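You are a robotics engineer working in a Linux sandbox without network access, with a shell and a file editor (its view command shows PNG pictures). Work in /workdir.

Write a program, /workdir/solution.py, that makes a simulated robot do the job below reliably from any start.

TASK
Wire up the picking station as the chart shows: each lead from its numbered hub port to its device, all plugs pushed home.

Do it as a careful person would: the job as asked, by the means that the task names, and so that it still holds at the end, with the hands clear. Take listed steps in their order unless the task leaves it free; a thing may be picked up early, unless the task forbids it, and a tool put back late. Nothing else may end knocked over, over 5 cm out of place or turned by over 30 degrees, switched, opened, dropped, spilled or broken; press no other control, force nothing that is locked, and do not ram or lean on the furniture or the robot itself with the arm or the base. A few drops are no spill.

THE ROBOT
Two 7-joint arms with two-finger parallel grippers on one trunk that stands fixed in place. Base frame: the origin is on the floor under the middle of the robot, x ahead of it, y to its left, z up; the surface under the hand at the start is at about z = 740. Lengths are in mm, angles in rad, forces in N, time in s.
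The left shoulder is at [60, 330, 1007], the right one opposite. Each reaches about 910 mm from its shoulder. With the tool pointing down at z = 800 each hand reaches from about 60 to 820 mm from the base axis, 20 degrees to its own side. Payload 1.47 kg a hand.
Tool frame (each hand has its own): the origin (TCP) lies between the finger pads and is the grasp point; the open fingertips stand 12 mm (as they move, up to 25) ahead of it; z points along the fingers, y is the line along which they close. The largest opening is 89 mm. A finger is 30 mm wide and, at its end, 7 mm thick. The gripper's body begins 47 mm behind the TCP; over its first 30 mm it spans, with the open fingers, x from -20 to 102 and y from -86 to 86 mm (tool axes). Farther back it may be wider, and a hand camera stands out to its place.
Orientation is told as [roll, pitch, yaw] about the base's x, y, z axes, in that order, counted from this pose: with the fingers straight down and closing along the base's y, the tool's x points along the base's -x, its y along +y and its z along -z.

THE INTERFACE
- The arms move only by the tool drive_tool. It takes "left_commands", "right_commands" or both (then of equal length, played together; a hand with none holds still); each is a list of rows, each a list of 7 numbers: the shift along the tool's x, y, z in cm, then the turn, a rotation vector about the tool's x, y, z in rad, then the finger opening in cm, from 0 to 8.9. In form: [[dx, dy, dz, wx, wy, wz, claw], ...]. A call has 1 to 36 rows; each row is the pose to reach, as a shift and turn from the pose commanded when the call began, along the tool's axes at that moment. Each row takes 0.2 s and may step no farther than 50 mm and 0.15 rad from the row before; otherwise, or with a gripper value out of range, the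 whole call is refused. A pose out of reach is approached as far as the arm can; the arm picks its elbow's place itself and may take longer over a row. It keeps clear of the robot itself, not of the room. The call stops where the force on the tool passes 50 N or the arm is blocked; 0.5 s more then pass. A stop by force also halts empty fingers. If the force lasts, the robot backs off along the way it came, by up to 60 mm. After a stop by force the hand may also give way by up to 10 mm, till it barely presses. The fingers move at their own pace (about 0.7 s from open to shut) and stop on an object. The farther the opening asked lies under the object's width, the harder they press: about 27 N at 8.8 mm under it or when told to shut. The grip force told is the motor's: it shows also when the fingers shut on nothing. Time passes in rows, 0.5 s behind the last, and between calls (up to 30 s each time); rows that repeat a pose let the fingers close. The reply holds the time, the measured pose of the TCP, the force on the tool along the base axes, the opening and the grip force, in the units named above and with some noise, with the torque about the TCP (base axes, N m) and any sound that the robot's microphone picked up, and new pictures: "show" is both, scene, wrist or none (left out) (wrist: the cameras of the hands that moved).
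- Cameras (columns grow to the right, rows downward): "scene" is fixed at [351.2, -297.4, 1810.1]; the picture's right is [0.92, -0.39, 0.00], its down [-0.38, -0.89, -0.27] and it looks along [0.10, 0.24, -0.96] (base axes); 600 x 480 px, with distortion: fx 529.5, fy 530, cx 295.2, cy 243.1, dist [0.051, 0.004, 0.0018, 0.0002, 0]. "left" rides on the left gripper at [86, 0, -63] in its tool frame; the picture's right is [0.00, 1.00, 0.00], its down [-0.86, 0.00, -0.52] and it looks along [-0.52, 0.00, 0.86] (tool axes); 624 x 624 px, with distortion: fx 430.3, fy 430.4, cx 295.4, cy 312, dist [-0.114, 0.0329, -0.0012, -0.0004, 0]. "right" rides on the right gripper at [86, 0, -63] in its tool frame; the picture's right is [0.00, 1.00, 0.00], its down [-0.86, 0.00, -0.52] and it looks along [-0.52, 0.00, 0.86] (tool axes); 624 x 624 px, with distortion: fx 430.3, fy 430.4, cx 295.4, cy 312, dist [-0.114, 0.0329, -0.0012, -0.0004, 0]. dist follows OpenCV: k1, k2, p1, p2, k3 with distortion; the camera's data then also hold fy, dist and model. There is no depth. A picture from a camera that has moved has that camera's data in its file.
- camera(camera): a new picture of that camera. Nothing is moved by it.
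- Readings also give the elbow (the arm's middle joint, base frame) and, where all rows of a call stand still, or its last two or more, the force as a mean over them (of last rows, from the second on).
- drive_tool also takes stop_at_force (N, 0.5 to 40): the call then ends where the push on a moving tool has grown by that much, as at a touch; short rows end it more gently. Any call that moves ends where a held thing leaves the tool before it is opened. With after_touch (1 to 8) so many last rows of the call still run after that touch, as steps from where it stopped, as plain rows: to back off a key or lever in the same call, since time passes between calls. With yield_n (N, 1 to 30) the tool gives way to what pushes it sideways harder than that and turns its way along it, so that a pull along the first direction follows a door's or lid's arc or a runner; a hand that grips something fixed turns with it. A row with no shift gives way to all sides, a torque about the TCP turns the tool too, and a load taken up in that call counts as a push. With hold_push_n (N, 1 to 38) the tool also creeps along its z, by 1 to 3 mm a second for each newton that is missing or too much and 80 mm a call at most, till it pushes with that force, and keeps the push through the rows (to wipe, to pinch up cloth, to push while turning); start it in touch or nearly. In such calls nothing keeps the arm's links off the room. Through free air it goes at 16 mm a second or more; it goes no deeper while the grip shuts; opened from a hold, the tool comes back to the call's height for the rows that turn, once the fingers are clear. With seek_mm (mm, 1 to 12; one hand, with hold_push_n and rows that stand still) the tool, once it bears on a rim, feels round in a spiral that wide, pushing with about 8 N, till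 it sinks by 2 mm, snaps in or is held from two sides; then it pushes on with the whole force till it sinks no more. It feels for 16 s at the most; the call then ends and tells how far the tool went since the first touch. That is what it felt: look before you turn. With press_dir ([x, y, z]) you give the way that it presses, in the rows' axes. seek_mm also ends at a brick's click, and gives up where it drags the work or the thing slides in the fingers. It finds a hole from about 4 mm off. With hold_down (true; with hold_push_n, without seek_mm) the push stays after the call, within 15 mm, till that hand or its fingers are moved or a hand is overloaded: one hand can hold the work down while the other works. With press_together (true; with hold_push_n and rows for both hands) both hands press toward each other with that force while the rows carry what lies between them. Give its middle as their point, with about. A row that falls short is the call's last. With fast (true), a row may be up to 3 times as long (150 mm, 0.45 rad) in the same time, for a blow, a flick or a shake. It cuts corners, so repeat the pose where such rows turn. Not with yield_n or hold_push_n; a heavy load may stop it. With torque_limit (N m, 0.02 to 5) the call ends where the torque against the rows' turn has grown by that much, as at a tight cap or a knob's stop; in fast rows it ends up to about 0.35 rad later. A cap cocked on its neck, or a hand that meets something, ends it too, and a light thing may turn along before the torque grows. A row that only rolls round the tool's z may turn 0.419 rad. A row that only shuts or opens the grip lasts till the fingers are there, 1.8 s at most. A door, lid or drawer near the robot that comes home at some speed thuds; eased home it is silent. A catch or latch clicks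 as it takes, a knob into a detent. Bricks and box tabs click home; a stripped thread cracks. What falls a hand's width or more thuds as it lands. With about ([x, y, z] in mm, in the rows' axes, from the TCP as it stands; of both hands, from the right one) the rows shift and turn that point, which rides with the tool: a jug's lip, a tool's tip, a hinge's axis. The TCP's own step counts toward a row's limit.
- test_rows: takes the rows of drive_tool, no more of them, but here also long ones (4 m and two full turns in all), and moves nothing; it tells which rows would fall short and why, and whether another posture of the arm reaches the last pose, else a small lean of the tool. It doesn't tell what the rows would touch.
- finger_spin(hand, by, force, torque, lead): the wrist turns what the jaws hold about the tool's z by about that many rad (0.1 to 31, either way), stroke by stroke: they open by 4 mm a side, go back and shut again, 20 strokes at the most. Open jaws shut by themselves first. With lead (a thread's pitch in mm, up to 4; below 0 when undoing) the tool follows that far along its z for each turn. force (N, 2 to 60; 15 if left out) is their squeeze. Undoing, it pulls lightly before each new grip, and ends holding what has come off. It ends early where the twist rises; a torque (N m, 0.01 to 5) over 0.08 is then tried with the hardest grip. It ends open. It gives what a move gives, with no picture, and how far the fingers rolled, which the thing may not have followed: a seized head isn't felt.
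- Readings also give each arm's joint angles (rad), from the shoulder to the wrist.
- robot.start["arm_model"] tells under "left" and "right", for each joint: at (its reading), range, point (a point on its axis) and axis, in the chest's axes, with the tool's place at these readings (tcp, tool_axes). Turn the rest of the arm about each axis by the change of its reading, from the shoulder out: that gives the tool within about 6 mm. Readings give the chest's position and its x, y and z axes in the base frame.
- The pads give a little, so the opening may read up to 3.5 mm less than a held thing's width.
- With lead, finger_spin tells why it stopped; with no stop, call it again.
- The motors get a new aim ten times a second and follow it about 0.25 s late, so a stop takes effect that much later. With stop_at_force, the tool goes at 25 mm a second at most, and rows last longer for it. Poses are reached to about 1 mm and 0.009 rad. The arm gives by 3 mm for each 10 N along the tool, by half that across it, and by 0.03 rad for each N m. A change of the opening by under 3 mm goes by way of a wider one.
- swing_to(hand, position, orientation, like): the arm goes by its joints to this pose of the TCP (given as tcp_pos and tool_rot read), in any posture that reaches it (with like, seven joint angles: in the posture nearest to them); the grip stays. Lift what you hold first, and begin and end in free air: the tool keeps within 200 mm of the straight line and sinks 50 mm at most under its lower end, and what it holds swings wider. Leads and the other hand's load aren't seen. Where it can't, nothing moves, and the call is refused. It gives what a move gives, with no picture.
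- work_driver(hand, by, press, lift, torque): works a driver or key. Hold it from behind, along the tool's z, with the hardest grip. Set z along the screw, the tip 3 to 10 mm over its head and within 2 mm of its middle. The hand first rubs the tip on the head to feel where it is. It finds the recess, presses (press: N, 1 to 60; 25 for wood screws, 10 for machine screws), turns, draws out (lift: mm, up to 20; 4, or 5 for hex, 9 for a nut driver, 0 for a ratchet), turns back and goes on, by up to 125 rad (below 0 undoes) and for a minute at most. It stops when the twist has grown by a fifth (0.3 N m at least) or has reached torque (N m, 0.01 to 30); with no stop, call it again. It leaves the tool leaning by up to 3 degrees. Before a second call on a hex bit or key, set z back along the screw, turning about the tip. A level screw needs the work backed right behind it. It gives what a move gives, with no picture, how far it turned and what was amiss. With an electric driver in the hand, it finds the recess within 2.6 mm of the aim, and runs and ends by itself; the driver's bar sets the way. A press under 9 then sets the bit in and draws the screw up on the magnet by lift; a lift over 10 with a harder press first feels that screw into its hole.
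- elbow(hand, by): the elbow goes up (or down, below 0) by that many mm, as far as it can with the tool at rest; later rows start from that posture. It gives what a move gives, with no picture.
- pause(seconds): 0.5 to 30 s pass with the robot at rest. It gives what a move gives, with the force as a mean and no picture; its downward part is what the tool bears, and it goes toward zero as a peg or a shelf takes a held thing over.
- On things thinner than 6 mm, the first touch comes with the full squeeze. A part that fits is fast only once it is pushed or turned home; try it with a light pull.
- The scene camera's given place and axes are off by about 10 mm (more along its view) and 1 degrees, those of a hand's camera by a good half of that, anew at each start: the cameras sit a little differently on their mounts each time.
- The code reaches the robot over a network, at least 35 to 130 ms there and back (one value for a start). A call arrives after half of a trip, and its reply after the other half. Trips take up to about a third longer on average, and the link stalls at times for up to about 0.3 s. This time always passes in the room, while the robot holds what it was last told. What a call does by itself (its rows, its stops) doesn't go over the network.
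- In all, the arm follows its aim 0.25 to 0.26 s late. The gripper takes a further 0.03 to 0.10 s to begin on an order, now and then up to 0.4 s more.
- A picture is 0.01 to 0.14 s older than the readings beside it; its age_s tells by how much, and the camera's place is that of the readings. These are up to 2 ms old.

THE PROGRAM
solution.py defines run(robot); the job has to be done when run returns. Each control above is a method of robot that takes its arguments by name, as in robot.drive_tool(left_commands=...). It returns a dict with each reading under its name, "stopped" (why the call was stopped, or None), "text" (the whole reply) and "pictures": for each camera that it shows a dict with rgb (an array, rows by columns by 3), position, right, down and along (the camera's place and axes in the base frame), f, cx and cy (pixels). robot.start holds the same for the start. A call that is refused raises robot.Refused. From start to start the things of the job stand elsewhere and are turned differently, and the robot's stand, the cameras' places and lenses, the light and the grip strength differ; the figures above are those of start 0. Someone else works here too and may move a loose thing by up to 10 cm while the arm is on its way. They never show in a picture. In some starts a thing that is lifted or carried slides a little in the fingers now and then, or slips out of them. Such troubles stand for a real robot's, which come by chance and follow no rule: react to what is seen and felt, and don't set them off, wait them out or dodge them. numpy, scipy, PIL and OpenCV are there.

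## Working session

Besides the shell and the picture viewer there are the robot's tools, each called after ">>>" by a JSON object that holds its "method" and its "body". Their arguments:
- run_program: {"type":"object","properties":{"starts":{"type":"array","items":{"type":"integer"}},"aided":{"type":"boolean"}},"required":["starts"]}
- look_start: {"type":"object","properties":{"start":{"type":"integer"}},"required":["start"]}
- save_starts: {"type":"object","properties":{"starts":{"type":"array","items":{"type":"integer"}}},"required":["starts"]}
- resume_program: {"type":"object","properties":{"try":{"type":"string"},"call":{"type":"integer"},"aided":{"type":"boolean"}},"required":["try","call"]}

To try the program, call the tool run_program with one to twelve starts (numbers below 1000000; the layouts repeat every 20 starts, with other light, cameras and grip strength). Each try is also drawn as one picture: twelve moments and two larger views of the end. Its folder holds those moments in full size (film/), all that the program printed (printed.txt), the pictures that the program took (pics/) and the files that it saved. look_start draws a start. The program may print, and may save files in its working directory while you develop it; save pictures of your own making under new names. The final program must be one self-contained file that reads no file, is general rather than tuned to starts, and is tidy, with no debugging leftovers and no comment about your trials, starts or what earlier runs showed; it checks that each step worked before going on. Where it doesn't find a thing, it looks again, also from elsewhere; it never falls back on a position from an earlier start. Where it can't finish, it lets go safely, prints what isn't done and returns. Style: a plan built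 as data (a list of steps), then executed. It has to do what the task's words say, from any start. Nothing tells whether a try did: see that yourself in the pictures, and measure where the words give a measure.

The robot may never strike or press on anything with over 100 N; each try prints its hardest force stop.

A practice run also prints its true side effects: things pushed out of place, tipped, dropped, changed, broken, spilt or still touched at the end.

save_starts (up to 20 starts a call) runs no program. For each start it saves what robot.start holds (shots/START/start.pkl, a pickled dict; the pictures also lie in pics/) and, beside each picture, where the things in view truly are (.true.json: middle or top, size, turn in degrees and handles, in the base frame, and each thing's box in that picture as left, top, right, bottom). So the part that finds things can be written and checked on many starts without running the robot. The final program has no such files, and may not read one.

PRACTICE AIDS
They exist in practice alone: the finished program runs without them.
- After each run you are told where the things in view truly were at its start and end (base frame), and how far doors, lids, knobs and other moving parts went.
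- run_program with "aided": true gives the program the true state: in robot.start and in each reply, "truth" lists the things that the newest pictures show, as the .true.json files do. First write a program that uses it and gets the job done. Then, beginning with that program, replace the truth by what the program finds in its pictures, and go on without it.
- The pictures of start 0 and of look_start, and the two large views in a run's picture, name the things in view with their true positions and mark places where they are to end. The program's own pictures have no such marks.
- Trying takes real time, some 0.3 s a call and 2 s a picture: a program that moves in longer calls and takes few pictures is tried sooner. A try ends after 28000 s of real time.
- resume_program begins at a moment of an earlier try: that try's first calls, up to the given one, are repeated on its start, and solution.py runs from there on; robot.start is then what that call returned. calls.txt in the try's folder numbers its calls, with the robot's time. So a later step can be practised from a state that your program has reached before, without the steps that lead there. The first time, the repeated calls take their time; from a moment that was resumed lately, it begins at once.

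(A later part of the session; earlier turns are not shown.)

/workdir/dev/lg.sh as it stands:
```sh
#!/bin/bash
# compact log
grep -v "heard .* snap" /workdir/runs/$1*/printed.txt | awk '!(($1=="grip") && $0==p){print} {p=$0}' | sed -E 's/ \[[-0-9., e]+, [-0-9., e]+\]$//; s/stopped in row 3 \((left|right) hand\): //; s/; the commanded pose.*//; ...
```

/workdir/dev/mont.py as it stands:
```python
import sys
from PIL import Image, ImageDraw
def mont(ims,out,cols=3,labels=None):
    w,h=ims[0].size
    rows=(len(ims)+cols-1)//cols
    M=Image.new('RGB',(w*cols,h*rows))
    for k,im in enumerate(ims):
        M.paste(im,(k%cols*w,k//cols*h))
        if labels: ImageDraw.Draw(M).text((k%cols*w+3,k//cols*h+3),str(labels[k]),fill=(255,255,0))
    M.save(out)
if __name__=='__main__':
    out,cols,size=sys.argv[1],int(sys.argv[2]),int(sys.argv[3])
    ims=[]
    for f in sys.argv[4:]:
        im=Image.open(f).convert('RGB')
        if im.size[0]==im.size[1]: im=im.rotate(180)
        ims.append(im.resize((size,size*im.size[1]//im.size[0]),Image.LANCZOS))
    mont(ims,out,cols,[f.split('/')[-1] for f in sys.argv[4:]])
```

View /workdir/runs/017_start66/film.png

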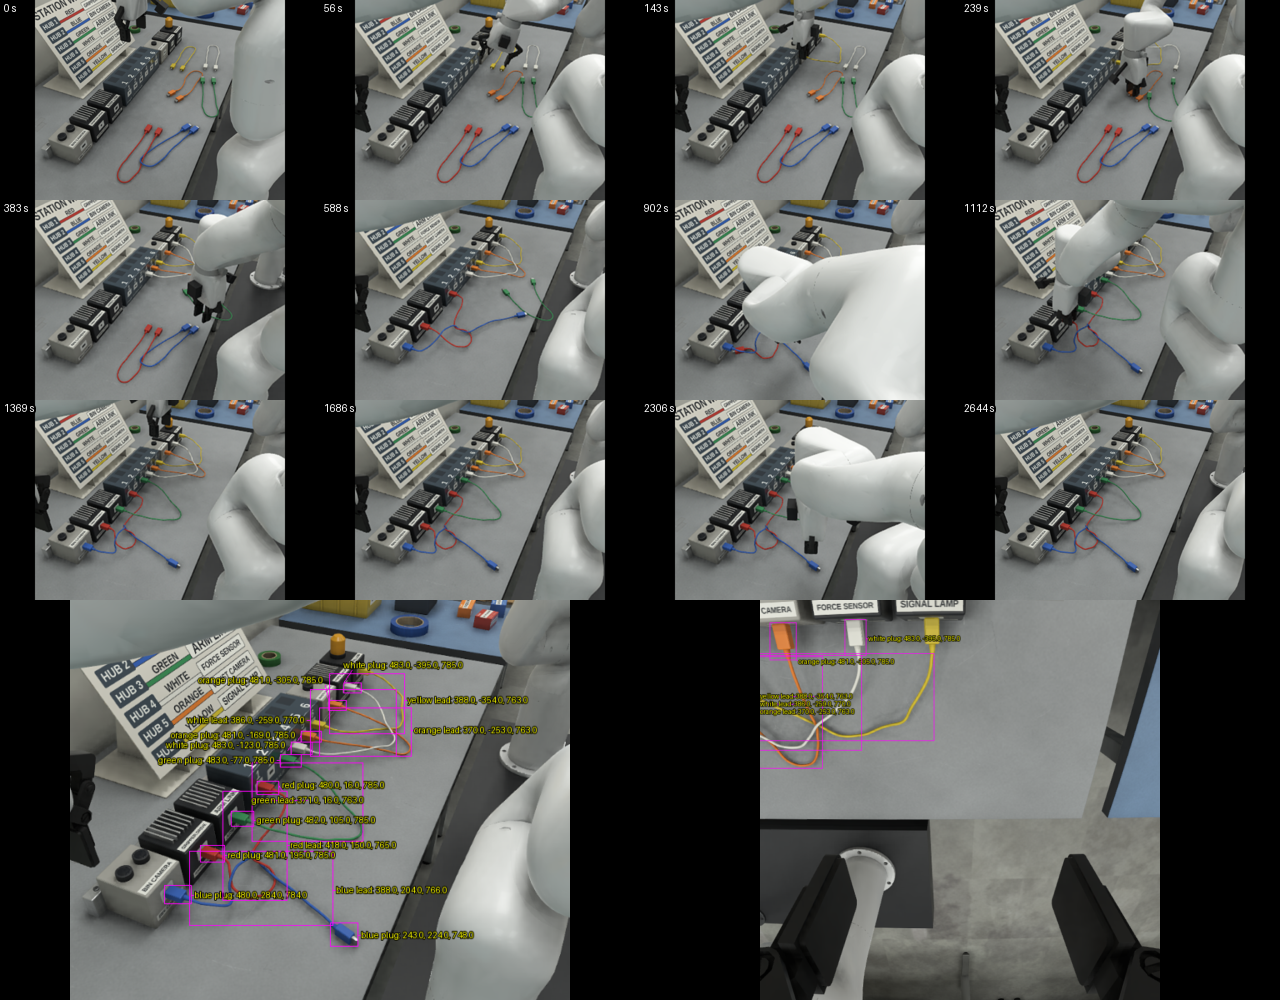

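```bash
cd /workdir/dev; ./lg.sh 017_start79 170 | grep -v "in hand\|inspect\|overview #[0-9]* $" | head -250
```

```text
== measure_station () call 0 t 0.0
station 3.975545223756926
station 6.999661246532369
 swing left [ 379.4 510.4 1079.8 0.01 0. 3.14] [ 1.04 -1. -0.91 2.02 -0.74 1.8 0.23]
calibration [ 543.92 -150.95 740.1 0. 0. 1.03] 0.38 [ 0.03 -0.39 -6.41 4.89 -3.65 -10.78] [-2.43 3.84 -8.26 8.8 1.28 -0.68]
calibration [ 543.92 -150.95 740.1 0. 0. 1.03] 0.38 [ 0.03 -0.39 -6.41 4.89 -3.65 -10.78] [-2.43 3.84 -8.26 8.8 1.28 -0.68]
 table 740.2 [-0.9 0.8 0.3] [ 384.1 -291.6 765.2 0. 0. -1.57]
calibration [ 543.84 -150.44 740.17 0. 0. -0.93] 0.03 [ 0.1 -0.95 -5.14 0.76 -3.29 -11. ] [-1.63 4.07 -8.93 10.97 -0.23 2.11]
== make_room ('yellow',) call 27 t 71.1
 room #28 gr[-191.3, -86.4]h-93m0.21 gr[-235.3, -87.1]h-95m0.22 wh[-182.0, -195.6]h93m0.18 wh[-225.7, -198.9]h92m0.18
== wire ('yellow', ('HUB 6', 'SIGNAL LAMP')) call 28 t 76.3
 overview #29 ye[-66.5, -142.5]h115m0.14 ye[-26.6, -123.9]h115m0.15
 close #32 ye[-67.1, -141.3]h115m0.13 ye[-27.2, -122.5]h115m0.14
 grip HUB 6 right sides -6.5 27.0 [ 475.27 -299.58 769.54 0.2 0. -1.13] 1.71 3.04 True
 gripped [-0.07 0.28 0.06 0. 0. 0. ] 18.7 [0.16 0.16 0.35]
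yellow lead: the fingers shut to 19 mm, not on the plug's sides
 overview #40 ye[-67.4, -142.9]h116m0.15 ye[-26.9, -123.9]h114m0.15
 close #43 ye[-67.5, -141.8]h115m0.13 ye[-26.9, -122.3]h115m0.14
 grip HUB 6 right sides -6.5 27.0 [ 474.79 -299.99 769.54 0.2 0. -1.13] 1.7 4.53 True
 gripped [-0.39 0.09 0.16 0. 0. 0. ] 18.5 [0.21 0.23 0.19]
yellow lead: the fingers shut to 18 mm, not on the plug's sides
 overview #51 ye[-68.0, -143.8]h117m0.14 ye[-26.7, -124.1]h115m0.15
 close #54 ye[-68.4, -142.1]h116m0.12 ye[-27.0, -122.3]h115m0.13
 grip HUB 6 right sides -6.5 27.0 [ 474. -300.38 769.54 0.2 0. -1.12] 1.7 6.02 True
 gripped [-0.3 0.18 0.16 0. 0. -0. ] 18.2 [-0.05 0.19 -0.17]
 pushed [ 1.07 0.02 -0.5 0. -0.01 -0. ] [-1.1 -0.5 0.3] snap True
 overview #69 ye[-25.1, -121.0]h59m0.36
 swing right [ 378.7 -510.6 1080.6 0. 0. -3.14] [-1.58 -0.61 0.78 2.07 0.41 1.53 -0.92]
 close #79 ye[-22.8, -116.0]h59m0.40
no hand gets at the yellow plug
== wire ('yellow', ('HUB 6', 'SIGNAL LAMP')) call 80 t 186.1
 overview #82 ye[-25.5, -121.3]h59m0.35
 close #91 ye[-22.8, -116.0]h59m0.40
no hand gets at the yellow plug
== wire ('white', ('FORCE SENSOR',)) call 92 t 212.9
 overview #93 wh[-226.1, -198.8]h92m0.15 wh[-180.4, -192.7]h92m0.22
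 close #96 wh[-226.1, -197.2]h93m0.09 wh[-180.7, -191.7]h92m0.21
 grip FORCE SENSOR right boot -31 12 [ 359.74 -373.24 768.05 0.2 0. -1.54] 31.0 35.0 False
white lead: the fingers did not get down beside the plug
 overview #102 wh[-226.0, -198.6]h93m0.15 wh[-177.9, -190.0]h90m0.28
 close #105 wh[-226.1, -197.2]h93m0.08 wh[-178.6, -188.7]h90m0.24
 grip FORCE SENSOR right boot -31 12 [ 365.27 -370.07 766.17 0. 0. 1.58] 32.44 36.44 False
white lead: the fingers did not get down beside the plug
 overview #113 wh[-225.6, -199.0]h92m0.17 wh[-177.0, -188.9]h92m0.28
 close #116 wh[-226.1, -197.2]h93m0.08 wh[-177.6, -187.0]h89m0.16
 grip FORCE SENSOR right sides 8 27.0 [ 371.21 -333.7 771.67 -0.2 0.17 -1.58] 11.65 15.66 False
 gripped [-0.11 -0.7 -0.17 -0. 0. 0. ] 18.5 [-0.2 -0.01 0.36]
white lead: the fingers shut to 18 mm, not on the plug's sides
 overview #125 wh[-226.1, -198.1]h92m0.16 wh[-176.8, -188.0]h90m0.23
 close #128 wh[-226.0, -197.2]h93m0.10 wh[-177.0, -187.0]h89m0.18
 grip FORCE SENSOR right sides 8 27.0 [ 371.96 -325.12 771.67 0.2 0.17 1.56] 9.75 13.76 False
 gripped [ 0.04 -0.08 0.63 -0. -0. -0. ] 17.9 [0.14 0.01 0.93]
 lay aside at [-186.97 -186.97 6.5 ] 1.56167672351745 0
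 overview #141 wh[-226.0, -198.5]h93m0.16 wh[-182.3, -185.3]h97m0.27
 close #144 wh[-226.2, -197.2]h94m0.11 wh[-182.6, -184.4]h95m0.18
 grip FORCE SENSOR right sides 8 27.0 [ 365.17 -322.12 771.67 0.2 0.17 1.65] 15.8 21.3 False
 gripped [ 0.43 0.02 0.03 0. -0. -0. ] 18.1 [ 0.25 -0.11 0.1 ]
 lay aside at [-192.67 -144.4 6.5 ] 1.6519273588234815 0
== make_room ('orange',) call 158 t 350.5
 room #159 gr[-235.7, -85.2]h-95m0.19 gr[-191.6, -86.7]h-93m0.19 wh[-226.9, -197.8]h89m0.15 wh[-191.6, -145.8]h99m0.25
 close #162 gr[-191.9, -86.1]h-91m0.22 gr[-235.9, -85.3]h-91m0.23 wh[-227.1, -196.5]h92m0.09 wh[-192.0, -144.2]h98m0.17
 grip FORCE SENSOR right sides 8 27.0 [ 351.66 -294.09 769.42 0. 0.32 -1.43] 15.07 15.07 False
 gripped [-0.16 0.09 1.48 0. 0. -0. ] 17.0 [-2.38 -1.31 7.76]
 lay aside at [-231.87 -274.2 6.5 ] -0.0009250538667883658 0
white lead: the right hand did not get to [ 312.3 -424.55 795.9 0. 0.32 3.14]: stopped in row 1 (right hand): the force on the tool changed by as much as was asked
 room #176 gr[-191.8, -86.6]h-93m0.21 gr[-235.3, -85.8]h-94m0.22 wh[-226.9, -197.7]h89m0.13 wh[-189.1, -145.7]h103m0.19
 close #179 gr[-191.8, -85.9]h-91m0.23 gr[-235.6, -85.2]h-92m0.26 wh[-227.0, -196.4]h92m0.07 wh[-189.1, -144.4]h103m0.11
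 grip FORCE SENSOR right sides 8 27.0 [ 358.74 -289.99 771.67 0.2 -0.17 1.8 ] 4.33 4.33 False
 gripped [ 0.56 0.19 -0.77 -0. -0.01 -0. ] 18.3 [-0.01 0.13 0.11]
 lay aside at [-229.25 -34.41 6.5 ] 1.7970892351604297 0
 room #194 gr[-236.2, -88.0]h-88m0.20 gr[-192.5, -86.2]h-88m0.22 wh[-298.8, -157.1]h147m0.14 wh[-228.1, -34.6]h99m0.17 ye[-58.3, -141.5]h25m0.14
 close #197 ye[-58.2, -140.8]h24m0.19
 grip SIGNAL LAMP right sides -6.5 27.0 [ 476.23 -295.45 768.14 0. 0.17 -2.72] 1.69 1.69 False
 gripped [ 0.17 0.35 -0.04 0. 0. 0. ] 16.8 [-0.23 -0.08 -0.03]
 lay aside at [ -88.08 -260.8 6.5 ] 0.42171705548328725 0
 room #211 gr[-236.1, -87.5]h-88m0.17 gr[-183.3, -97.3]h-84m0.20 wh[-224.7, -50.4]h109m0.15 wh[-298.6, -156.2]h150m0.16 ye[-85.8, -261.3]h-4m0.12 ye[-180.3, -88.2]h179m0.
 close #214 gr[-236.9, -88.5]h-86m0.12 gr[-183.3, -100.8]h-81m0.18 wh[-225.5, -50.5]h112m0.16 wh[-188.4, -118.5, 11.6]r0.52p-0.00h124m0.38
 grip ARM LINK right boot -31 12 [ 360.11 -219.89 768.05 0.2 0. 1.72] 26.84 26.84 False
green lead: the fingers did not get down beside the plug
== wire ('orange', ('HUB 5', 'WRIST CAMERA')) call 220 t 474.7
 overview #222 or[-93.3, 92.0]h75m0.12 or[-135.6, 103.7]h76m0.16
 close #225 or[-135.6, 104.7]h75m0.12 or[-93.1, 93.0]h74m0.13
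 grip WRIST CAMERA right sides -6.5 27.0 [449.09 -63.77 767.67 0. 0. -1.84] 1.32 2.64 True
 gripped [1.11 0.37 0.23 0. 0. 0. ] 17.1 [-0.09 -0.22 0.63]
 pushed [ 0.1 0.45 0.2 0. -0. -0. ] [-0.2 0.2 -0.9] snap True
 overview #237 or[-134.9, 101.0]h86m0.16
 close #240 or[-134.3, 101.7]h85m0.12
 grip HUB 5 right sides -6.5 27.0 [409.08 -55.17 767.67 0. 0. -1.65] 1.23 2.59 True
 gripped [0.82 0.47 0.03 0. 0. 0. ] 17.2 [-0.04 -0.05 0.31]
 pushed [ 0.79 0.58 -0.1 0.01 -0.01 0. ] [-0.6 0. 0.2] snap True
== make_room ('white',) call 251 t 555.9
 room #252 gr[-236.8, -88.1]h-85m0.13 gr[-186.1, -104.2]h-81m0.28 ye[-85.6, -261.3]h-6m0.13
 close #255 ye[-84.7, -260.7]h-6m0.11
 grip SIGNAL LAMP right sides -6.5 27.0 [ 448.73 -410. 768.14 0. 0.17 3.04] 1.31 1.31 False
 gripped [ 0.07 -0.5 0.46 -0. 0. 0. ] 17.0 [-0.04 -0.06 0.17]
 lay aside at [-124.67 -340.76 6.5 ] -0.10263039071104449 0
 room #268 gr[-187.0, -151.8]h-81m0.21 gr[-254.3, -125.1]h-88m0.23 ye[-123.3, -345.7]h-23m0.12
== wire ('white', ('HUB 4', 'FORCE SENSOR')) call 268 t 585.4
 overview #269 wh[-299.0, -157.0]h148m0.15 wh[-237.0, -99.3]h114m0.15
 close #272 gr[-253.4, -123.7]h-90m0.13 gr[-185.1, -151.6]h-77m0.26 wh[-237.7, -97.5]h116m0.15
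 followed 272 {'yellow': [329]} 24.7
 grip FORCE SENSOR right boot -31 12 [ 320.74 -265.89 771.39 0.2 0.32 2.02] 14.71 18.71 False
white lead: the fingers did not get down beside the plug
 overview #279 wh[-299.2, -157.0]h147m0.16 wh[-238.2, -100.2]h113m0.16
 close #282 gr[-254.4, -124.7]h-90m0.14 gr[-184.8, -151.5]h-77m0.24 wh[-238.5, -98.1]h116m0.16
 followed 282 {'yellow': [328]} 26.9
 grip FORCE SENSOR right boot -31 12 [ 320.06 -266.42 771.39 0.2 0.32 2.03] 9.53 15.03 False
white lead: the fingers did not get down beside the plug
 overview #289 wh[-239.2, -100.5]h114m0.14 wh[-298.5, -157.1]h146m0.16
 close #292 gr[-256.4, -125.9]h-91m0.13 gr[-184.8, -151.9]h-77m0.22 wh[-240.1, -98.8]h118m0.14
 followed 292 {'yellow': [326]} 24.9
 grip FORCE SENSOR right boot -31 12 [ 320.61 -270.51 770.2 -0.2 -0.17 -1.08] 8.95 12.95 False
 gripped [-0.01 0.11 0.1 -0. 0. 0. ] 8.0 [0.16 0.26 0.1 ]
 lay aside at [-230.08 -68.79 6.5 ] 2.0589051529975526 0
 overview #304 wh[-229.6, -70.0]h111m0.14 wh[-299.5, -157.0]h145m0.19
 close #307 gr[-256.9, -125.9]h-92m0.14 wh[-229.4, -69.1, 8.4]r0.01p0.18h119m0.10
 followed 307 {'yellow': [329]} 23.7
 grip FORCE SENSOR right sides -6.5 27.0 [ 315.68 -221.65 770.43 0. -0.18 -1.07] 1.51 2.87 True
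 gripped [-0.38 -0.05 0.57 0. 0. -0. ] 17.0 [-0.2 -0.17 -0.13]
 pushed [ 1.7 0.07 -0.15 -0. -0.02 0. ] [-0.7 0.2 -0.4] snap True
 overview #320 wh[-291.6, -165.9]h133m0.20
 close #323 gr[-256.8, -126.2]h-90m0.12 wh[-288.0, -164.6, 9.3]r-1.55p0.08h133m0.19
 followed 323 {'yellow': [168]} 41.9
 grip HUB 4 right boot -31 12 [ 280.52 -336.08 771.12 -0.2 0.09 -0.83] 2.7 6.7 False
 gripped [ 2.18 -0.62 2.58 0. -0. -0. ] 0.0 [ 0.91 -0.99 3.08]
white lead: the fingers shut to 0 mm, not on the plug's boot
 overview #331 wh[-290.7, -164.6]h139m0.22
 close #334 gr[-256.5, -126.3]h-90m0.12 wh[-287.7, -162.6, 9.4]r-1.55p0.09h137m0.19
 followed 334 {'yellow': [155]} 36.4
 grip HUB 4 right boot -31 12 [ 282.19 -332.08 771.52 0.2 -0.08 2.39] 3.2 7.2 False
 gripped [ 0.91 0.28 1.68 -0. -0. 0. ] 4.2 [-0.13 -0.64 3.19]
 lay aside at [-247.64 -252.61 6.5 ] 2.386972776996186 0
 overview #347 wh[-267.4, -258.2]h156m0.19
 close #350 wh[-265.7, -257.4, 9.0]r0.24p0.08h162m0.11
 followed 350 {'yellow': [99]} 48.4
 grip HUB 4 left sides -6.5 27.0 [ 284.89 -400.97 772.6 -0.35 -0.08 -0.31] 3.27 5.32 True
 ! 353 ['left row 3 (row 3: the arm would meet the other arm; short by 4.0 mm and 0.017 rad)']
white lead: the left hand did not get to [ 285.55 -393.97 875. -0.35 -0.08 -0.31]: out of reach
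 overview #356 wh[-266.5, -256.6]h157m0.16
 close #359 wh[-265.8, -257.4, 8.7]r0.24p0.06h162m0.08
 followed 359 {'yellow': [99]} 49.1
 grip HUB 4 left sides -6.5 27.0 [ 285.19 -401.09 772.39 0.35 0.06 2.82] 3.78 5.83 True
 swing right [ 380.7 -509.3 1080.2 0. -0. -3.14] [-1.44 -0.53 0.7 2.08 0.33 1.49 -0.84]
 gripped [-0.29 0.29 -0.69 -0. -0.01 0. ] 17.5 [ 0.05 -0.09 -0.09]
 ! 367 ['left row 14 (row 14: joint 3 at its end (1 is at the shoulder); short by 13.0 mm and 0.122 rad)']
white lead: the left hand did not get to [ 504.73 -173.34 840.17 0. -0.01 -0. ]: out of reach
 swing left [ 379.2 508.8 1085. 0. 0. 3.14] [-2.02 1.07 2.25 2. -0.8 1.88 0.29]
 overview #376 wh[-290.0, -252.1]h150m0.38
 overview #377 wh[-286.4, -254.6]h142m0.37
 overview #378 wh[-289.7, -250.2]h176m0.40 wh[-178.5, -167.3]h-82m0.48
 overview #380 wh[-289.6, -251.6]h149m0.40
 close #387 wh[-281.6, -253.2, 12.5]r0.23p0.39h163m0.11
 followed 387 {'yellow': [142]} 41.8
 grip HUB 4 left sides -6.5 27.0 [ 261.56 -398.77 774.19 -0.2 -0.39 -0.3 ] 2.59 4.87 True
 ! 391 ['left row 1 (row 1: the arm would meet the other arm; short by 10.0 mm and 0.0 rad)']
white lead: the left hand did not get to [ 255.64 -392.77 792.33 -0.2 -0.39 -0.3 ]: out of reach
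 overview #394 wh[-284.5, -254.5]h149m0.30
 overview #395 wh[-287.0, -255.2]h142m0.35
 overview #396 wh[-287.0, -250.8]h178m0.37
 overview #398 wh[-285.8, -253.6]h150m0.35
 close #405 wh[-281.4, -253.7, 12.5]r0.24p0.38h163m0.11
 followed 405 {'yellow': [145]} 32.0
 grip HUB 4 left sides -6.5 27.0 [ 261.92 -399.3 774.16 0.2 0.38 2.84] 3.09 5.37 True
 ! 407 ['left row 24 (row 24: the arm would meet the other arm; short by 18.0 mm and 0.017 rad)']
 ! 408 ['left row 1 (row 1: the arm would meet the other arm; short by 26.0 mm and 0.0 rad)']
white lead: the left hand did not get to [ 256.13 -393.36 792.35 0.2 0.38 2.84]: out of reach
== wire ('blue', ('BIN CAMERA',)) call 409 t 956.9
 overview #410 bl[-230.8, 280.3]h-81m0.16 bl[-187.6, 290.0]h-80m0.20
 close #413 bl[-231.0, 279.7]h-79m0.11 bl[-187.9, 288.9]h-78m0.16
 followed 413 {'red': [68, 107]} 28.4
 grip BIN CAMERA left sides -6.5 27.0 [354.93 145.04 770.47 0. 0. 1.77] 5.85 7.2 True
 gripped [-0.03 -0.44 0.53 0. 0. -0. ] 16.8 [-0.02 -0.12 -0.02]
 pushed [ 0.77 0.06 -0.1 0. -0.01 0. ] [-1. -0.1 -0.6] snap True
== make_room ('red',) call 425 t 998.5
 room #426 bl[-229.1, 278.8]h-93m0.25 gr[-259.4, -128.7]h-94m0.26 gr[-254.7, -113.5]h59m0.36
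== wire ('red', ('HUB 1', 'GRIPPER DRIVE')) call 426 t 1000.5
 overview #427 re[-106.0, 212.0]h-54m0.12 re[-141.4, 185.9]h-56m0.13
 close #430 re[-105.9, 212.2]h-53m0.10 re[-141.3, 186.1]h-54m0.11
 followed 430 {} 10.3
 grip GRIPPER DRIVE left sides -6.5 27.0 [434.23 67.2 767.67 0. 0. 2.21] 1.27 2.7 True
 gripped [-0.03 1. 0.03 0. 0. -0. ] 17.4 [ 0.02 -0.1 -0.05]
 pushed [ 0.2 0.11 -0. -0. -0. 0. ] [-2.3 1.7 0.7] snap True
 overview #442 re[-141.4, 185.9]h-56m0.14
 close #445 re[-141.1, 185.9]h-54m0.11
 followed 445 {} 9.2
 grip HUB 1 left sides -6.5 27.0 [399.14 40.94 767.67 0. 0. 2.19] 1.23 2.97 True
 gripped [ 0.56 -0.04 0.33 0. 0. 0. ] 16.6 [0. 0.24 0.28]
 pushed [ 0.79 0.4 0.1 -0.01 -0. 0. ] [-1. 0.5 0. ] snap True
== make_room ('blue',) call 456 t 1065.5
 room #457 
== wire ('blue', ('HUB 2', 'BIN CAMERA')) call 457 t 1067.4
 overview #458 bl[-229.4, 278.7]h-92m0.15
 close #461 bl[-228.9, 278.6]h-90m0.13
 followed 461 {} 8.6
 grip HUB 2 left sides -6.5 27.0 [315.14 135.01 767.67 0. 0. 1.57] 0.82 2.65 True
 gripped [ 0.26 0.39 0.43 0. -0. 0. ] 17.2 [ 0.08 -0.08 0.09]
 pushed [ 0.88 -0.17 -0.1 -0.01 -0.01 0. ] [-1. -0.5 -0.5] snap True
== make_room ('green',) call 472 t 1106.8
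 room #474 
== wire ('green', ('HUB 3', 'ARM LINK')) call 474 t 1114.9
 overview #476 gr[-185.5, -151.5]h-86m0.19 gr[-256.4, -126.7]h-94m0.20
 close #479 gr[-257.2, -127.3]h-92m0.15 gr[-186.0, -151.8]h-84m0.17
 followed 479 {'orange': [51, 91], 'yellow': [32]} 19.8
 grip ARM LINK right sides 17 23 [ 360.39 -326.54 769.42 0. 0.32 -1.46] 4.02 8.02 False
 gripped [ 0.51 -0.16 -0.02 0. -0. -0. ] 17.0 [0.21 0.09 0. ]
 lay aside at [-136.16 8.2 6.5 ] 4.82280278023461 0
 overview #492 gr[-146.3, -10.2]h-60m0.25 gr[-250.5, -108.9]h-88m0.27
 close #495 gr[-145.8, -11.3, 9.4]r0.26p-0.11h-57m0.15
 followed 495 {'white': [446], 'yellow': [39]} 37.7
 grip ARM LINK right sides 17 23 [ 403.07 -184.29 773.31 0.35 0.21 -0.99] 25.91 31.41 False
 gripped [ 0.23 0.39 -0.21 -0. 0. -0. ] 17.1 [ 0.05 -0.33 0.09]
 lay aside at [-165.76 -11.33 6.5 ] 5.2907457360192325 0
 overview #508 gr[-250.9, -103.7]h-76m0.13 gr[-166.7, -10.7]h-52m0.30
 close #511 gr[-166.6, -11.7]h-51m0.18
 followed 511 {'yellow': [30]} 10.9
 grip ARM LINK right boot -31 12 [ 357.6 -138.06 766.17 0. 0. 2.26] 3.65 10.65 False
 gripped [-0.1 -0.54 0.33 0. 0. -0. ] 7.7 [-0.03 -0.09 0.01]
 lay aside at [-176.62 -1.75 6.5 ] 5.397563079785211 0
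 overview #525 gr[-251.5, -100.9]h-71m0.13 gr[-173.2, -5.6]h-45m0.23
 close #528 gr[-174.3, -4.7]h-44m0.21
 followed 528 {'yellow': [4, 19]} 9.1
 grip ARM LINK right boot -31 12 [ 347.36 -133.37 766.17 0. 0. 2.37] 2.39 10.89 False
 gripped [ 0.44 0.97 0.23 0. 0. -0. ] 7.6 [0. 0.01 0.3 ]
 lay aside at [-164.35 15.27 6.5 ] 5.50852219744732 0
 overview #540 gr[-162.4, 13.5]h-36m0.14 gr[-251.3, -101.6]h-71m0.15
 close #543 gr[-162.6, 14.2]h-35m0.17
 followed 543 {} 9.0
 grip ARM LINK right sides -6.5 27.0 [ 369.73 -128.06 769.42 0. 0.32 2.53] 1.82 3.59 True
 gripped [-0.23 -0.44 -0.42 -0. 0. 0. ] 17.5 [-0.16 -0.1 0.71]
 pushed [ 1.15 0.95 0.1 0. -0.01 0. ] [-15.19 -5.39 5.47] snap True
 overview #557 gr[-231.2, -59.7]h-105m0.14
 close #560 gr[-232.1, -59.5]h-103m0.14
 followed 560 {} 11.4
 grip HUB 3 right sides -6.5 27.0 [ 313.12 -203.23 767.67 0. 0. 1.35] 0.69 2.15 True
 gripped [ 0.18 -0.17 0.53 -0. 0. 0. ] 17.4 [-0.05 0.24 -0.06]
 pushed [ 3.11 0.74 0.1 0.02 -0.01 0.01] [-15.59 -3.04 6.74] snap True
== make_room ('yellow',) call 578 t 1341.8
 room #579 wh[-282.0, -134.0]h-137m0.34
== wire ('yellow', ('HUB 6', 'SIGNAL LAMP')) call 579 t 1343.3
 overview #580 ye[-176.7, -211.1]h-60m0.19
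 close #583 ye[-176.5, -210.5]h-63m0.12
 followed 583 {'white': [55], 'orange': [414]} 24.2
 grip SIGNAL LAMP right sides 8 27.0 [ 370.74 -367.64 767.67 0. 0. 2.04] 1.47 5.47 False
 gripped [ 0.26 -0.06 0.63 0. -0. -0. ] 17.3 [0.04 0.08 0.24]
 lay aside at [-196.53 -230.55 6.5 ] 5.185051742713005 0
 overview #595 ye[-199.0, -238.2]h-64m0.16
 close #598 ye[-198.9, -238.3]h-67m0.13
 followed 598 {'white': [53], 'orange': [425]} 25.9
 grip SIGNAL LAMP right sides -6.5 22 [ 340.55 -378.64 770.12 0. 0.17 1.98] 6.23 7.68 True
 gripped [-0.25 0.64 0.08 0. -0.01 0. ] 17.1 [-1.15 -0.32 3.8 ]
```

View /workdir/runs/017_start79/film.png

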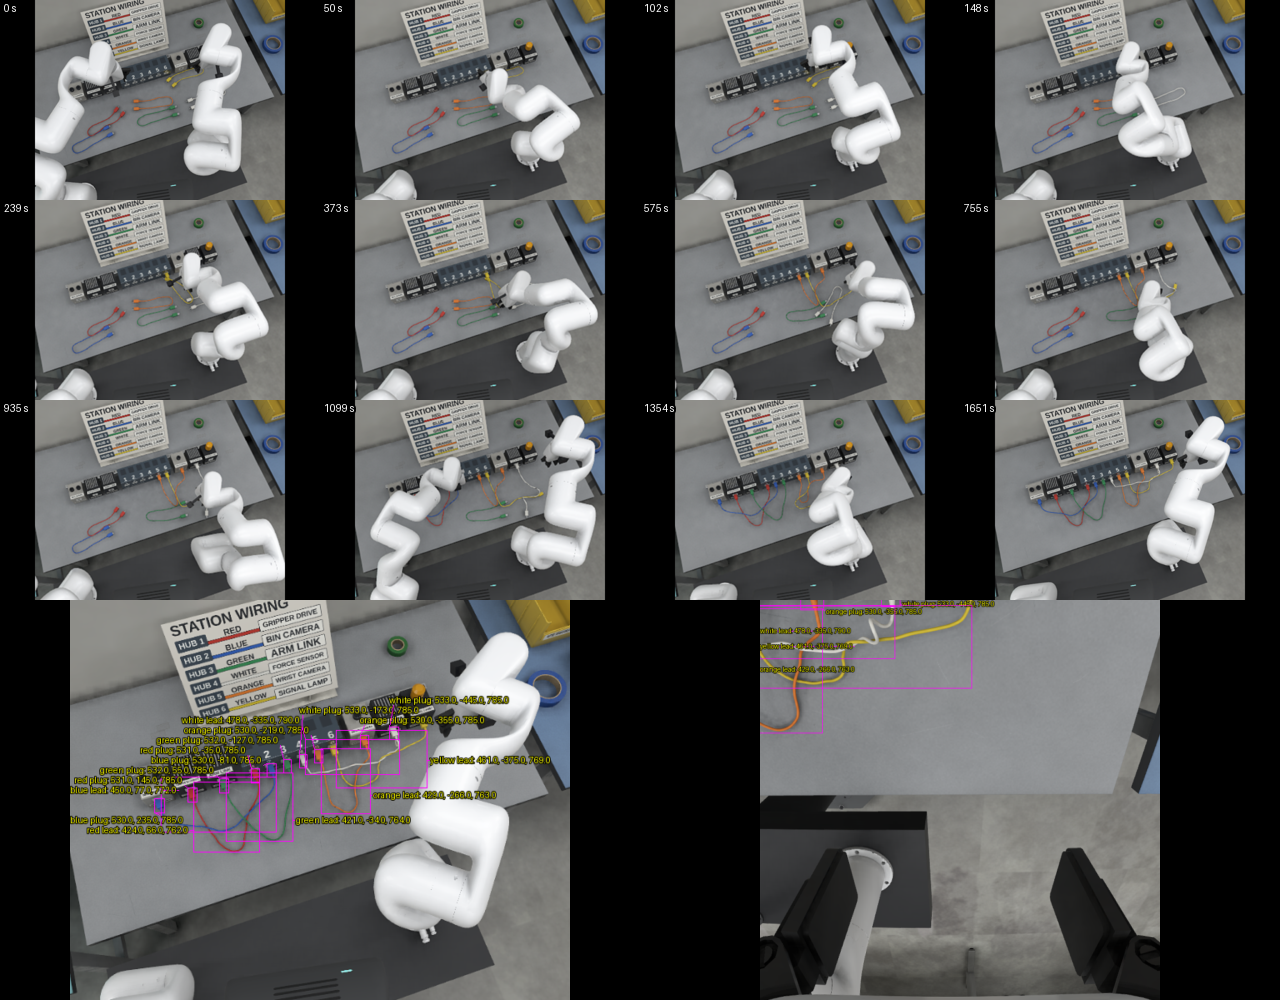

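```bash
cd /workdir/dev; ./lg.sh 017_start72 170 | grep -v "in hand\|inspect\|overview\|gripped" | head -150; cat tr.py; python3 tr.py 017_start73 374 386
```

```text
== measure_station () call 0 t 0.0
station 7.995281884801302
 swing left [ 376.3 507.2 1079.6 0. -0. 3.14] [ 1. -0.97 -0.9 2.04 -0.72 1.77 0.21]
calibration [543.61 -99.86 739.6 0. 0. -0.38] 0.32 [-6.7 4.04 6.33 1.45 -3.18 8.62] [ 1.31 3.82 -2.53 4.02 -4.82 2.48]
calibration [543.59 -99.85 739.6 0. 0. -0.34] 0.31 [-6.83 3.94 6.39 1.04 -2.52 8.55] [ 1.31 3.81 -2.52 3.97 -4.79 2.43]
 table 740.1 [ 0.2 0.3 -0.9] [ 463.2 -199.7 765.1 0. 0. -1.57]
calibration [543.47 -99.67 740.06 0. 0. -0.25] 0.03 [-6.17 3.89 5.79 0.55 -5.29 6.51] [ 1.63 4.08 -2.91 4.19 -5.78 3.25]
== make_room ('yellow',) call 27 t 72.5
 room #28 gr[-167.3, -124.2]h-103m0.14 gr[-222.4, -110.3]h-103m0.19 wh[-208.1, -212.5]h70m0.11 wh[-250.1, -199.4]h70m0.13
== wire ('yellow', ('HUB 6', 'SIGNAL LAMP')) call 28 t 78.1
 close #32 ye[-41.4, -237.0]h58m0.09 ye[-78.7, -213.7]h58m0.12
 grip SIGNAL LAMP right sides -6.5 27.0 [ 491.95 -342.99 771.56 0.2 0.17 -2.13] 2.17 3.57 True
 pushed [ 0.46 -1.14 -0.19 -0. -0.01 -0.01] [-2.5 -1.3 0.7] snap True
 close #50 ye[-79.3, -214.2]h56m0.11
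 grip HUB 6 right sides -6.5 27.0 [ 458.36 -322.41 768.04 0. 0.17 -2.17] 1.38 2.74 True
 pushed [-0.52 -0.09 -0.2 0. -0. -0. ] [-2.7 -0.8 2.2] snap True
== wire ('white', ('FORCE SENSOR',)) call 66 t 150.5
 close #70 wh[-207.5, -211.8]h72m0.08 wh[-249.3, -198.7]h72m0.09
 grip FORCE SENSOR right sides -6.5 27.0 [ 333.97 -317.82 767.56 0. 0. -1.88] 0.66 1.99 True
 pushed [-10.58 0.05 -0.7 0.01 -0. -0. ] [-0.8 -0.8 3.2] None True
 sought [ 2.32 -0.25 0.9 -0.01 -0.06 0. ] [-8.04 -0.57 3.46] snap it sank and bears again, or is held from two sides
== make_room ('orange',) call 85 t 191.4
 room #86 gr[-167.2, -123.4]h-105m0.13 gr[-222.2, -109.8]h-104m0.16 wh[-246.0, -196.1]h92m0.16
 close #89 gr[-167.2, -123.3]h-103m0.09 gr[-222.6, -110.1]h-102m0.12
 grip ARM LINK right sides 8 27.0 [ 372.69 -238.26 769.31 0. 0.32 -1.8 ] 2.52 2.52 False
 lay aside at [-237.23 -13.31 6.5 ] -0.00025034750640486346 0
 room #105 gr[-252.8, -69.0]h-66m0.16 gr[-221.7, -94.4]h-95m0.21 wh[-246.4, -195.7]h92m0.15
== wire ('orange', ('HUB 5', 'WRIST CAMERA')) call 105 t 236.1
 close #112 or[-83.2, 85.1]h66m0.11 or[-157.1, 105.9]h59m0.12
 grip WRIST CAMERA right sides -6.5 27.0 [457.69 -20.76 767.56 0. 0. -1.98] 1.43 2.74 True
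 pushed [ 0.83 -0.33 -0. 0. -0.01 -0.01] [-1.9 1.3 0.5] snap True
 close #131 or[-156.9, 107.7]h64m0.14
 grip HUB 5 right sides -6.5 27.0 [387.97 -0.32 769.43 -0.2 0. -2.02] 2.32 3.72 True
 pushed [-3.87 0.05 -1.4 -0. -0.01 0. ] [ 1.2 0.8 -3.1] None True
 sought [ 3.43 0.25 1.4 0.01 -0.05 -0. ] [-7.92 1.54 -0.15] snap it sank and bears again, or is held from two sides
== make_room ('white',) call 148 t 355.7
 room #149 gr[-240.6, -92.0]h-136m0.17 gr[-239.4, -118.8]h-145m0.21
== wire ('white', ('HUB 4', 'FORCE SENSOR')) call 149 t 357.5
 close #153 gr[-239.1, -118.9]h-142m0.26 wh[-245.8, -194.9]h94m0.08
 followed 153 {} 13.8
 grip HUB 4 right sides -6.5 27.0 [ 298.61 -309.08 769.31 0. 0.32 -1.5 ] 1.4 2.86 True
 pushed [ 2.47 0.18 0.3 0.01 -0.01 0. ] [-0.7 -0.4 0.9] snap True
== wire ('blue', ('BIN CAMERA',)) call 167 t 400.0
 close #172 bl[-224.1, 187.7]h-128m0.12 bl[-259.2, 214.7]h-127m0.12
 followed 172 {'red': [149, 207, 245, 300]} 21.2
 grip BIN CAMERA left sides -6.5 27.0 [323.36 92.69 767.56 0. 0. 0.92] 0.93 2.25 True
 pushed [ 0.97 0.18 0.1 0. -0. -0. ] [-3.2 -1.1 0.8] snap True
== make_room ('red',) call 186 t 448.6
 room #187 bl[-256.7, 218.1]h-134m0.14 gr[-240.5, -92.6]h-135m0.17
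== wire ('red', ('HUB 1', 'GRIPPER DRIVE')) call 187 t 450.7
 close #191 re[-82.8, 277.1, 7.9]r0.01p0.12h-68m0.18 re[-70.0, 290.7]h-68m0.22
 followed 191 {'blue': [86, 396]} 15.3
 grip GRIPPER DRIVE left boot -31 12 [461.88 219.52 766.06 0. 0. -1.19] 43.44 47.44 False
 lay aside at [-70.04 340.74 6.5 ] 5.097119521374098 0
 close #211 re[-52.8, 344.1]h-63m0.10 re[-79.6, 325.2]h-59m0.13
 followed 211 {'blue': [85, 405]} 13.8
 grip GRIPPER DRIVE left boot -31 12 [475.57 262.02 771.29 0.2 0.32 -1.09] 4.4 9.9 False
 lay aside at [-52.83 354.14 6.5 ] 5.188796838588638 0
 close #229 re[-54.7, 352.2]h-63m0.09 re[-80.0, 325.9]h-58m0.12
 followed 229 {'blue': [65, 408]} 14.2
 grip GRIPPER DRIVE left sides -6.5 22 [479.46 259.47 771.07 -0.2 0.17 2.05] 2.84 4.22 True
 pushed [-0.11 0.57 -0.23 -0. -0.01 0. ] [-1.2 0.4 -1.6] snap True
 close #247 re[-61.7, 257.5]h-60m0.11
 followed 247 {'blue': [117, 296]} 15.5
 grip HUB 1 left sides -6.5 27.0 [474.6 161.15 769.43 -0.2 0. 2.09] 1.86 3.49 True
 pushed [ 0.52 -0.12 0.18 0. -0.01 0. ] [-0.2 0. -0.2] snap True
== make_room ('blue',) call 261 t 593.6
 room #262 
== wire ('blue', ('HUB 2', 'BIN CAMERA')) call 262 t 595.4
 close #266 bl[-255.6, 217.4]h-126m0.11
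 followed 267 {} 18.4
 grip HUB 2 left sides -6.5 27.0 [291.75 123.06 767.56 0. 0. 0.95] 0.78 2.5 True
 pushed [ 1. -0.48 0.2 -0. -0.01 -0. ] [-2.6 0.5 1. ] snap True
== make_room ('green',) call 281 t 646.2
 room #282 
== wire ('green', ('HUB 3', 'ARM LINK')) call 282 t 648.0
 swing left [ 380.5 508. 1081. 0. 0. 3.14] [ 2.08 0.43 -2.71 2.09 0.18 1.45 -0.68]
 close #289 gr[-240.3, -92.3]h-135m0.12 gr[-239.6, -119.7]h-143m0.12
 followed 290 {} 49.6
 grip HUB 3 right boot -31 12 [ 325.07 -169.82 766.06 0. 0. -2.36] 2.92 6.92 False
green lead: the fingers did not get down beside the plug
 close #300 gr[-240.9, -93.0, 7.6]r0.19p0.00h-132m0.10 gr[-239.8, -119.9]h-143m0.12
 followed 300 {} 49.2
 grip HUB 3 left boot -31 12 [ 323.49 -169.53 767.19 0. -0. 0.83] 4.59 8.59 False
 lay aside at [-240.88 -42.96 6.5 ] 3.9716031276519557 0
 close #319 gr[-240.6, -119.8]h-142m0.12 gr[-241.3, -44.7]h-137m0.27
 followed 319 {} 35.3
 grip ARM LINK right sides -6.5 27.0 [ 307.93 -215.22 767.56 0. 0. -2.48] 1.46 3.34 True
 pushed [-9.66 1.59 0.3 -0. 0.01 0.01] [-1.9 -0.5 -0.9] None True
 sought [ 3.24 -0.51 1.2 0.01 0.04 0.01] [-7.47 -1.09 -0.05] snap it sank and bears again, or is held from two sides
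 close #345 gr[-122.6, 149.3, 10.5]r1.53p-0.17h138m0.11
 followed 347 None 50.0
 grip HUB 3 right boot -31 12 [437.96 22.97 768.81 0.35 -0. -0.73] 7.22 12.72 False
 lay aside at [-162.54 79.28 6.5 ] 2.4104116048196267 0
 swing right [ 377.9 -508. 1081.6 0.01 0. -3.14] [ 0.77 -0.75 -0.86 2.06 -0.55 1.62 0.03]
 close #368 gr[-161.4, 101.7, 10.7]r-0.46p0.03h139m0.09
 followed 368 {} 42.8
 grip HUB 3 right sides -6.5 27.0 [386.47 -1.72 771.91 0. -0.03 -0.72] 1.29 2.82 True
green lead: the fingers did not get down beside the plug
 close #381 gr[-163.1, 101.6, 9.9]r-0.46p0.03h139m0.09
 followed 381 {} 41.7
 grip HUB 3 left sides -6.5 27.0 [384.9 -1.81 771.12 0. 0.03 2.43] 2.37 4.19 True
green lead: the fingers shut to 22 mm, not on the plug's sides
 close #394 gr[-162.1, 102.7, 10.1]r-0.48p0.03h138m0.09
 followed 394 {} 41.7
 grip HUB 3 right sides -6.5 27.0 [385.84 -0.77 771.37 0. -0.03 -0.73] 1.89 4.91 True
green lead: the fingers shut to 21 mm, not on the plug's sides
 close #419 gr[-161.0, 103.7, 9.8]r-0.49p0.03h137m0.08
 followed 419 {} 42.1
 grip HUB 3 left sides -6.5 27.0 [386.85 0.16 771.02 0. 0.03 2.39] 2.37 5.66 True
green lead: the fingers shut to 21 mm, not on the plug's sides
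 close #443 gr[-161.4, 103.4, 9.8]r-0.48p0.02h137m0.09
 followed 443 {} 42.4
 grip HUB 3 right sides -6.5 22 [391.69 5.25 770.86 -0.35 -0.02 -0.76] 3.15 6.2 True
green lead: the fingers did not get down beside the plug
 close #465 gr[-163.6, 102.1, 9.7]r-0.47p0.03h138m0.09
 followed 465 {} 41.2
 grip HUB 3 right sides -6.5 27.0 [378.92 -7.32 771.79 0.35 -0.03 -0.73] 2.76 5.85 True
 pushed [ 0.22 -0.43 -1.64 0. -0.02 0. ] [ 2.6 0.5 -2.5] None True
 sought [ 3.62 -0.13 -0.34 0.01 -0.06 0. ] [-8.76 -1.55 0.21] snap it sank and bears again, or is held from two sides
== park () call 489 t 1190.1
== end () call 490 t 1192.0
"""tr.py RUN first last : trace lines;  pic(run,n) gives the picture of call n"""
import sys,json,glob,os,numpy as np
from PIL import Image
def rundir(r): return sorted(glob.glob(f'/workdir/runs/{r}*'))[0]
def trace(r): return [json.loads(l) for l in open(rundir(r)+'/trace.txt')]
def files(r):
    T=[t for t in trace(r) if t['name']=='camera' or t['opt'].get('show') in('wrist',)]
    F=[f for f in sorted(glob.glob(rundir(r)+'/pics/*.png'),key=lambda f:int(os.path.basename(f).split('_')[0])) if not os.path.basename(f).startswith('000') and 'scene' not in f]
    F=F[len(F)-len(T):] if len(F)>len(T) else F
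    return {t['n']:f for t,f in zip(T,F)}
def pic(f):
    j=json.load(open(f[:-4]+'.json'))
    j={k:(np.array(v) if isinstance(v,list) else v) for k,v in j.items()}
    j['rgb']=np.array(Image.open(f).convert('RGB'));return j
def states(r): return [json.loads(l) for l in open(rundir(r)+'/states.txt')]
if __name__=='__main__':
    if sys.argv[1]=='pics':
        F=files(sys.argv[2]);ns=[int(a) for a in sys.argv[4:]];size=int(sys.argv[3])
        import mont
        ns=[min(F,key=lambda k:abs(k-n)) for n in ns]
        mont.mont([Image.open(F[n]).convert('RGB').rotate(180).resize((size,size),Image.LANCZOS) for n in ns],'/workdir/v/a.png',min(len(ns),max(1,1900//size)),ns)
    else:
      for t in trace(sys.argv[1]):
        if int(sys.argv[2])<=t['n']<=int(sys.argv[3]): print(t['n'],t['side'][0],t['rows'],t['t'],t.get('tcp_pos'),t.get('tool_rot'),'F',t.get('force'),'T',t.get('wrist_torque'),'w',t.get('width'),'el',t.get('elbow'),{k:v for k,v in t['opt'].items() if v!='none'},(t['stopped'] or '')[:60])
374 r 4 902.0 [454.7, -21.4, 855.5] [0.0, -0.002, -1.953] F [-1.1, -1.0, 0.3] T [-0.01, -0.01, 0.04] w 26.9 el [237.9, -352.2, 1244.5] {'show': 'wrist'} 
375 r 4 904.8 [463.9, -151.9, 874.1] [0.001, 0.0, -1.824] F [-0.3, 0.8, 0.7] T [-0.05, -0.02, 0.0] w 19.8 el [174.4, -420.2, 1267.9] {} 
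376 r 4 906.1 [466.2, -154.0, 785.5] [0.0, -0.003, -1.827] F [-0.2, -0.4, -1.1] T [-0.03, -0.02, -0.02] w 19.8 el [222.5, -411.7, 1242.0] {} 
377 r 2 907.1 [465.0, -150.8, 785.3] [-0.006, 0.005, -1.836] F [0.0, 0.0, 0.1] T [-0.02, -0.01, 0.01] w 19.8 el [223.7, -410.9, 1243.1] {} 
378 r 5 908.7 [464.5, -148.8, 765.8] [0.002, 0.002, -1.829] F [0.1, -0.4, 0.5] T [0.03, -0.02, -0.01] w 19.8 el [232.0, -408.5, 1233.9] {'stop_at_force': 4} 
379 r 2 909.9 [464.5, -148.9, 765.6] [0.002, 0.002, -1.829] F [0.7, -0.4, 0.1] T [0.0, 0.01, 0.0] w 3.3 el [232.0, -408.5, 1233.9] {} 
380 r 19 914.2 [398.7, -139.7, 780.8] [0.003, 0.004, -1.829] F [3.1, 0.6, 0.3] T [-0.01, -0.05, -0.07] w 3.3 el [188.4, -396.8, 1266.5] {'stop_at_force': 5} stopped in row 12 (right hand): the force on the tool change
381 r 2 915.1 [399.3, -139.9, 770.9] [0.002, 0.003, -1.831] F [4.4, 1.2, 0.4] T [0.03, -0.1, -0.11] w 3.3 el [197.5, -400.1, 1261.0] {'stop_at_force': 3} 
382 r 2 916.8 [400.8, -139.5, 771.4] [0.007, 0.007, -1.833] F [3.8, 0.8, 1.3] T [0.01, -0.02, -0.07] w 27.7 el [197.2, -395.6, 1259.9] {} 
383 r 3 920.8 [401.1, -140.2, 844.9] [0.012, 0.007, -1.84] F [4.9, 0.6, -1.3] T [-0.05, -0.1, -0.07] w 27.7 el [152.2, -421.1, 1275.8] {'stop_at_force': 4} stopped in row 3 (right hand): the force on the tool changed
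384 r 3 922.0 [402.1, -140.5, 855.0] [0.012, 0.003, -1.838] F [7.5, 0.9, -3.4] T [-0.03, -0.15, -0.12] w 27.2 el [151.5, -428.4, 1273.4] {} 
385 r 12 923.1 [418.9, -136.1, 872.0] [0.015, -0.005, -2.037] F [-0.4, -0.3, 0.3] T [-0.03, -0.02, 0.0] w 79.5 el [145.4, -410.1, 1279.8] {'show': 'wrist'} stopped in row 3 (right hand): the force on the tool passed 
386 r 11 926.2 [379.0, -511.1, 1078.4] [0.002, 0.003, 3.138] F [-0.1, 0.1, 0.3] T [0.02, -0.02, 0.03] w 87.8 el [-36.6, -507.2, 1228.0] {} 
```

```bash
cd /workdir/dev; cat lay.py; ls; ls ../shots | head -30; cat w8.py
```

```text
import json,glob,pickle
from s import *
from PIL import Image,ImageDraw
import mont
ims=[]
for i in range(20):
    S=pickle.load(open(f'../shots/{i}/start.pkl','rb'))
    r=[recognise_station(View(S['pictures'][s])) for s in ('left','right')]
    st=max(r,key=lambda a:a[0])[1]
    fx,fy=(495,-100) if i in(6,7) else (round((st.pose[0]-45)/50)*50+45,round(st.pose[1]/50)*50)
    # top-down mosaic from scene camera
    v=View(S['pictures']['scene'])
    X,Y=np.meshgrid(np.arange(-520,521,1.7),np.arange(-330,21,1.7))
    P=np.stack([fx+Y,fy+X,np.full_like(X,744)],-1)[::-1,::-1]
    px=v.project(P)[0].astype(np.float32)
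    im=cv2.remap(v.rgb,px[...,0],px[...,1],cv2.INTER_CUBIC)
    th={}
    for f in glob.glob(f'../shots/{i}/pics/*.true.json'):
        for t in json.load(open(f))['things']:
            if 'plug' in t['name']: th[(t['name'][:2],tuple(t['centre'][:2]))]=t
    print(i,fx,fy,' '.join(f"{k[0]}({fx-k[1][0]:.0f},{k[1][1]-fy:.0f})" for k in sorted(th)))
    ims.append(Image.fromarray(im))
mont.mont(ims,'../v/a.png',3,list(range(20)))
ba0.pkl
ba0.py
base.py
build.py
c1.py
c2.py
c3.py
c4.py
c5.py
c6.py
cam.py
ed.py
holes.py
kin.py
lay.py
lg.sh
m1.py
m2.py
mont.py
old13
old14
old15
old16
p1_model.py
p2_see.py
p3_hand.py
p4_job.py
p5_dev.py
s.py
s_bg.py
t1.py
t2.py
tr.py
w1.py
w2.py
w2.txt
w3.py
w4.py
w5.py
w6.py
w7.py
w8.py
0
1
10
11
12
13
14
15
16
17
18
19
2
3
4
5
6
7
8
9
from w6 import *
class R: start=pickle.load(open('../shots/12/start.pkl','rb')); Refused=Exception
hands=[Hand(R,'left'),Hand(R,'right')]
ims=[]
for r,n,c,o in (('015_start52',262,'green','orange'),('015_start52',282,'green','orange'),('014_start45',240,'blue','red'),('014_start45',271,'blue','red'),('014_start58',337,'white','orange'),('014_start45',373,'white','yellow')):
    seated=[s for k,_,s in cases(r) if k==n][0];v,st=load(r,n,seated);P=find_plugs(v,c,st)
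    ends=[st.seat(s) for s in CHART[c] if s in seated]+[p.pose for p in P[1:]]
    cable=follow_cable(v,P[0],ends[0],st);U=passes_under(v,cable,o);t=time.time()
    T=tugs_for(cable,U[0],c,v,hands,st);print(r,n,U,len(T),time.time()-t)
    h,a,b=T[0];print(h.side,st.local(a[:3]),st.local(b[:3]),a[5])
    v.rgb=v.rgb.copy()
    for p in (a,b): cv2.polylines(v.rgb,[v.project(place(at_height(p,st.table),[[-15,-17,0],[15,-17,0],[15,17,0],[-15,17,0]]))[0].round().astype(np.int32)],True,(0,255,255) if p is a else (255,255,0))
    ims.append(pict(v,cable,U))
mont.mont(ims,'../v/a.png',3)
```

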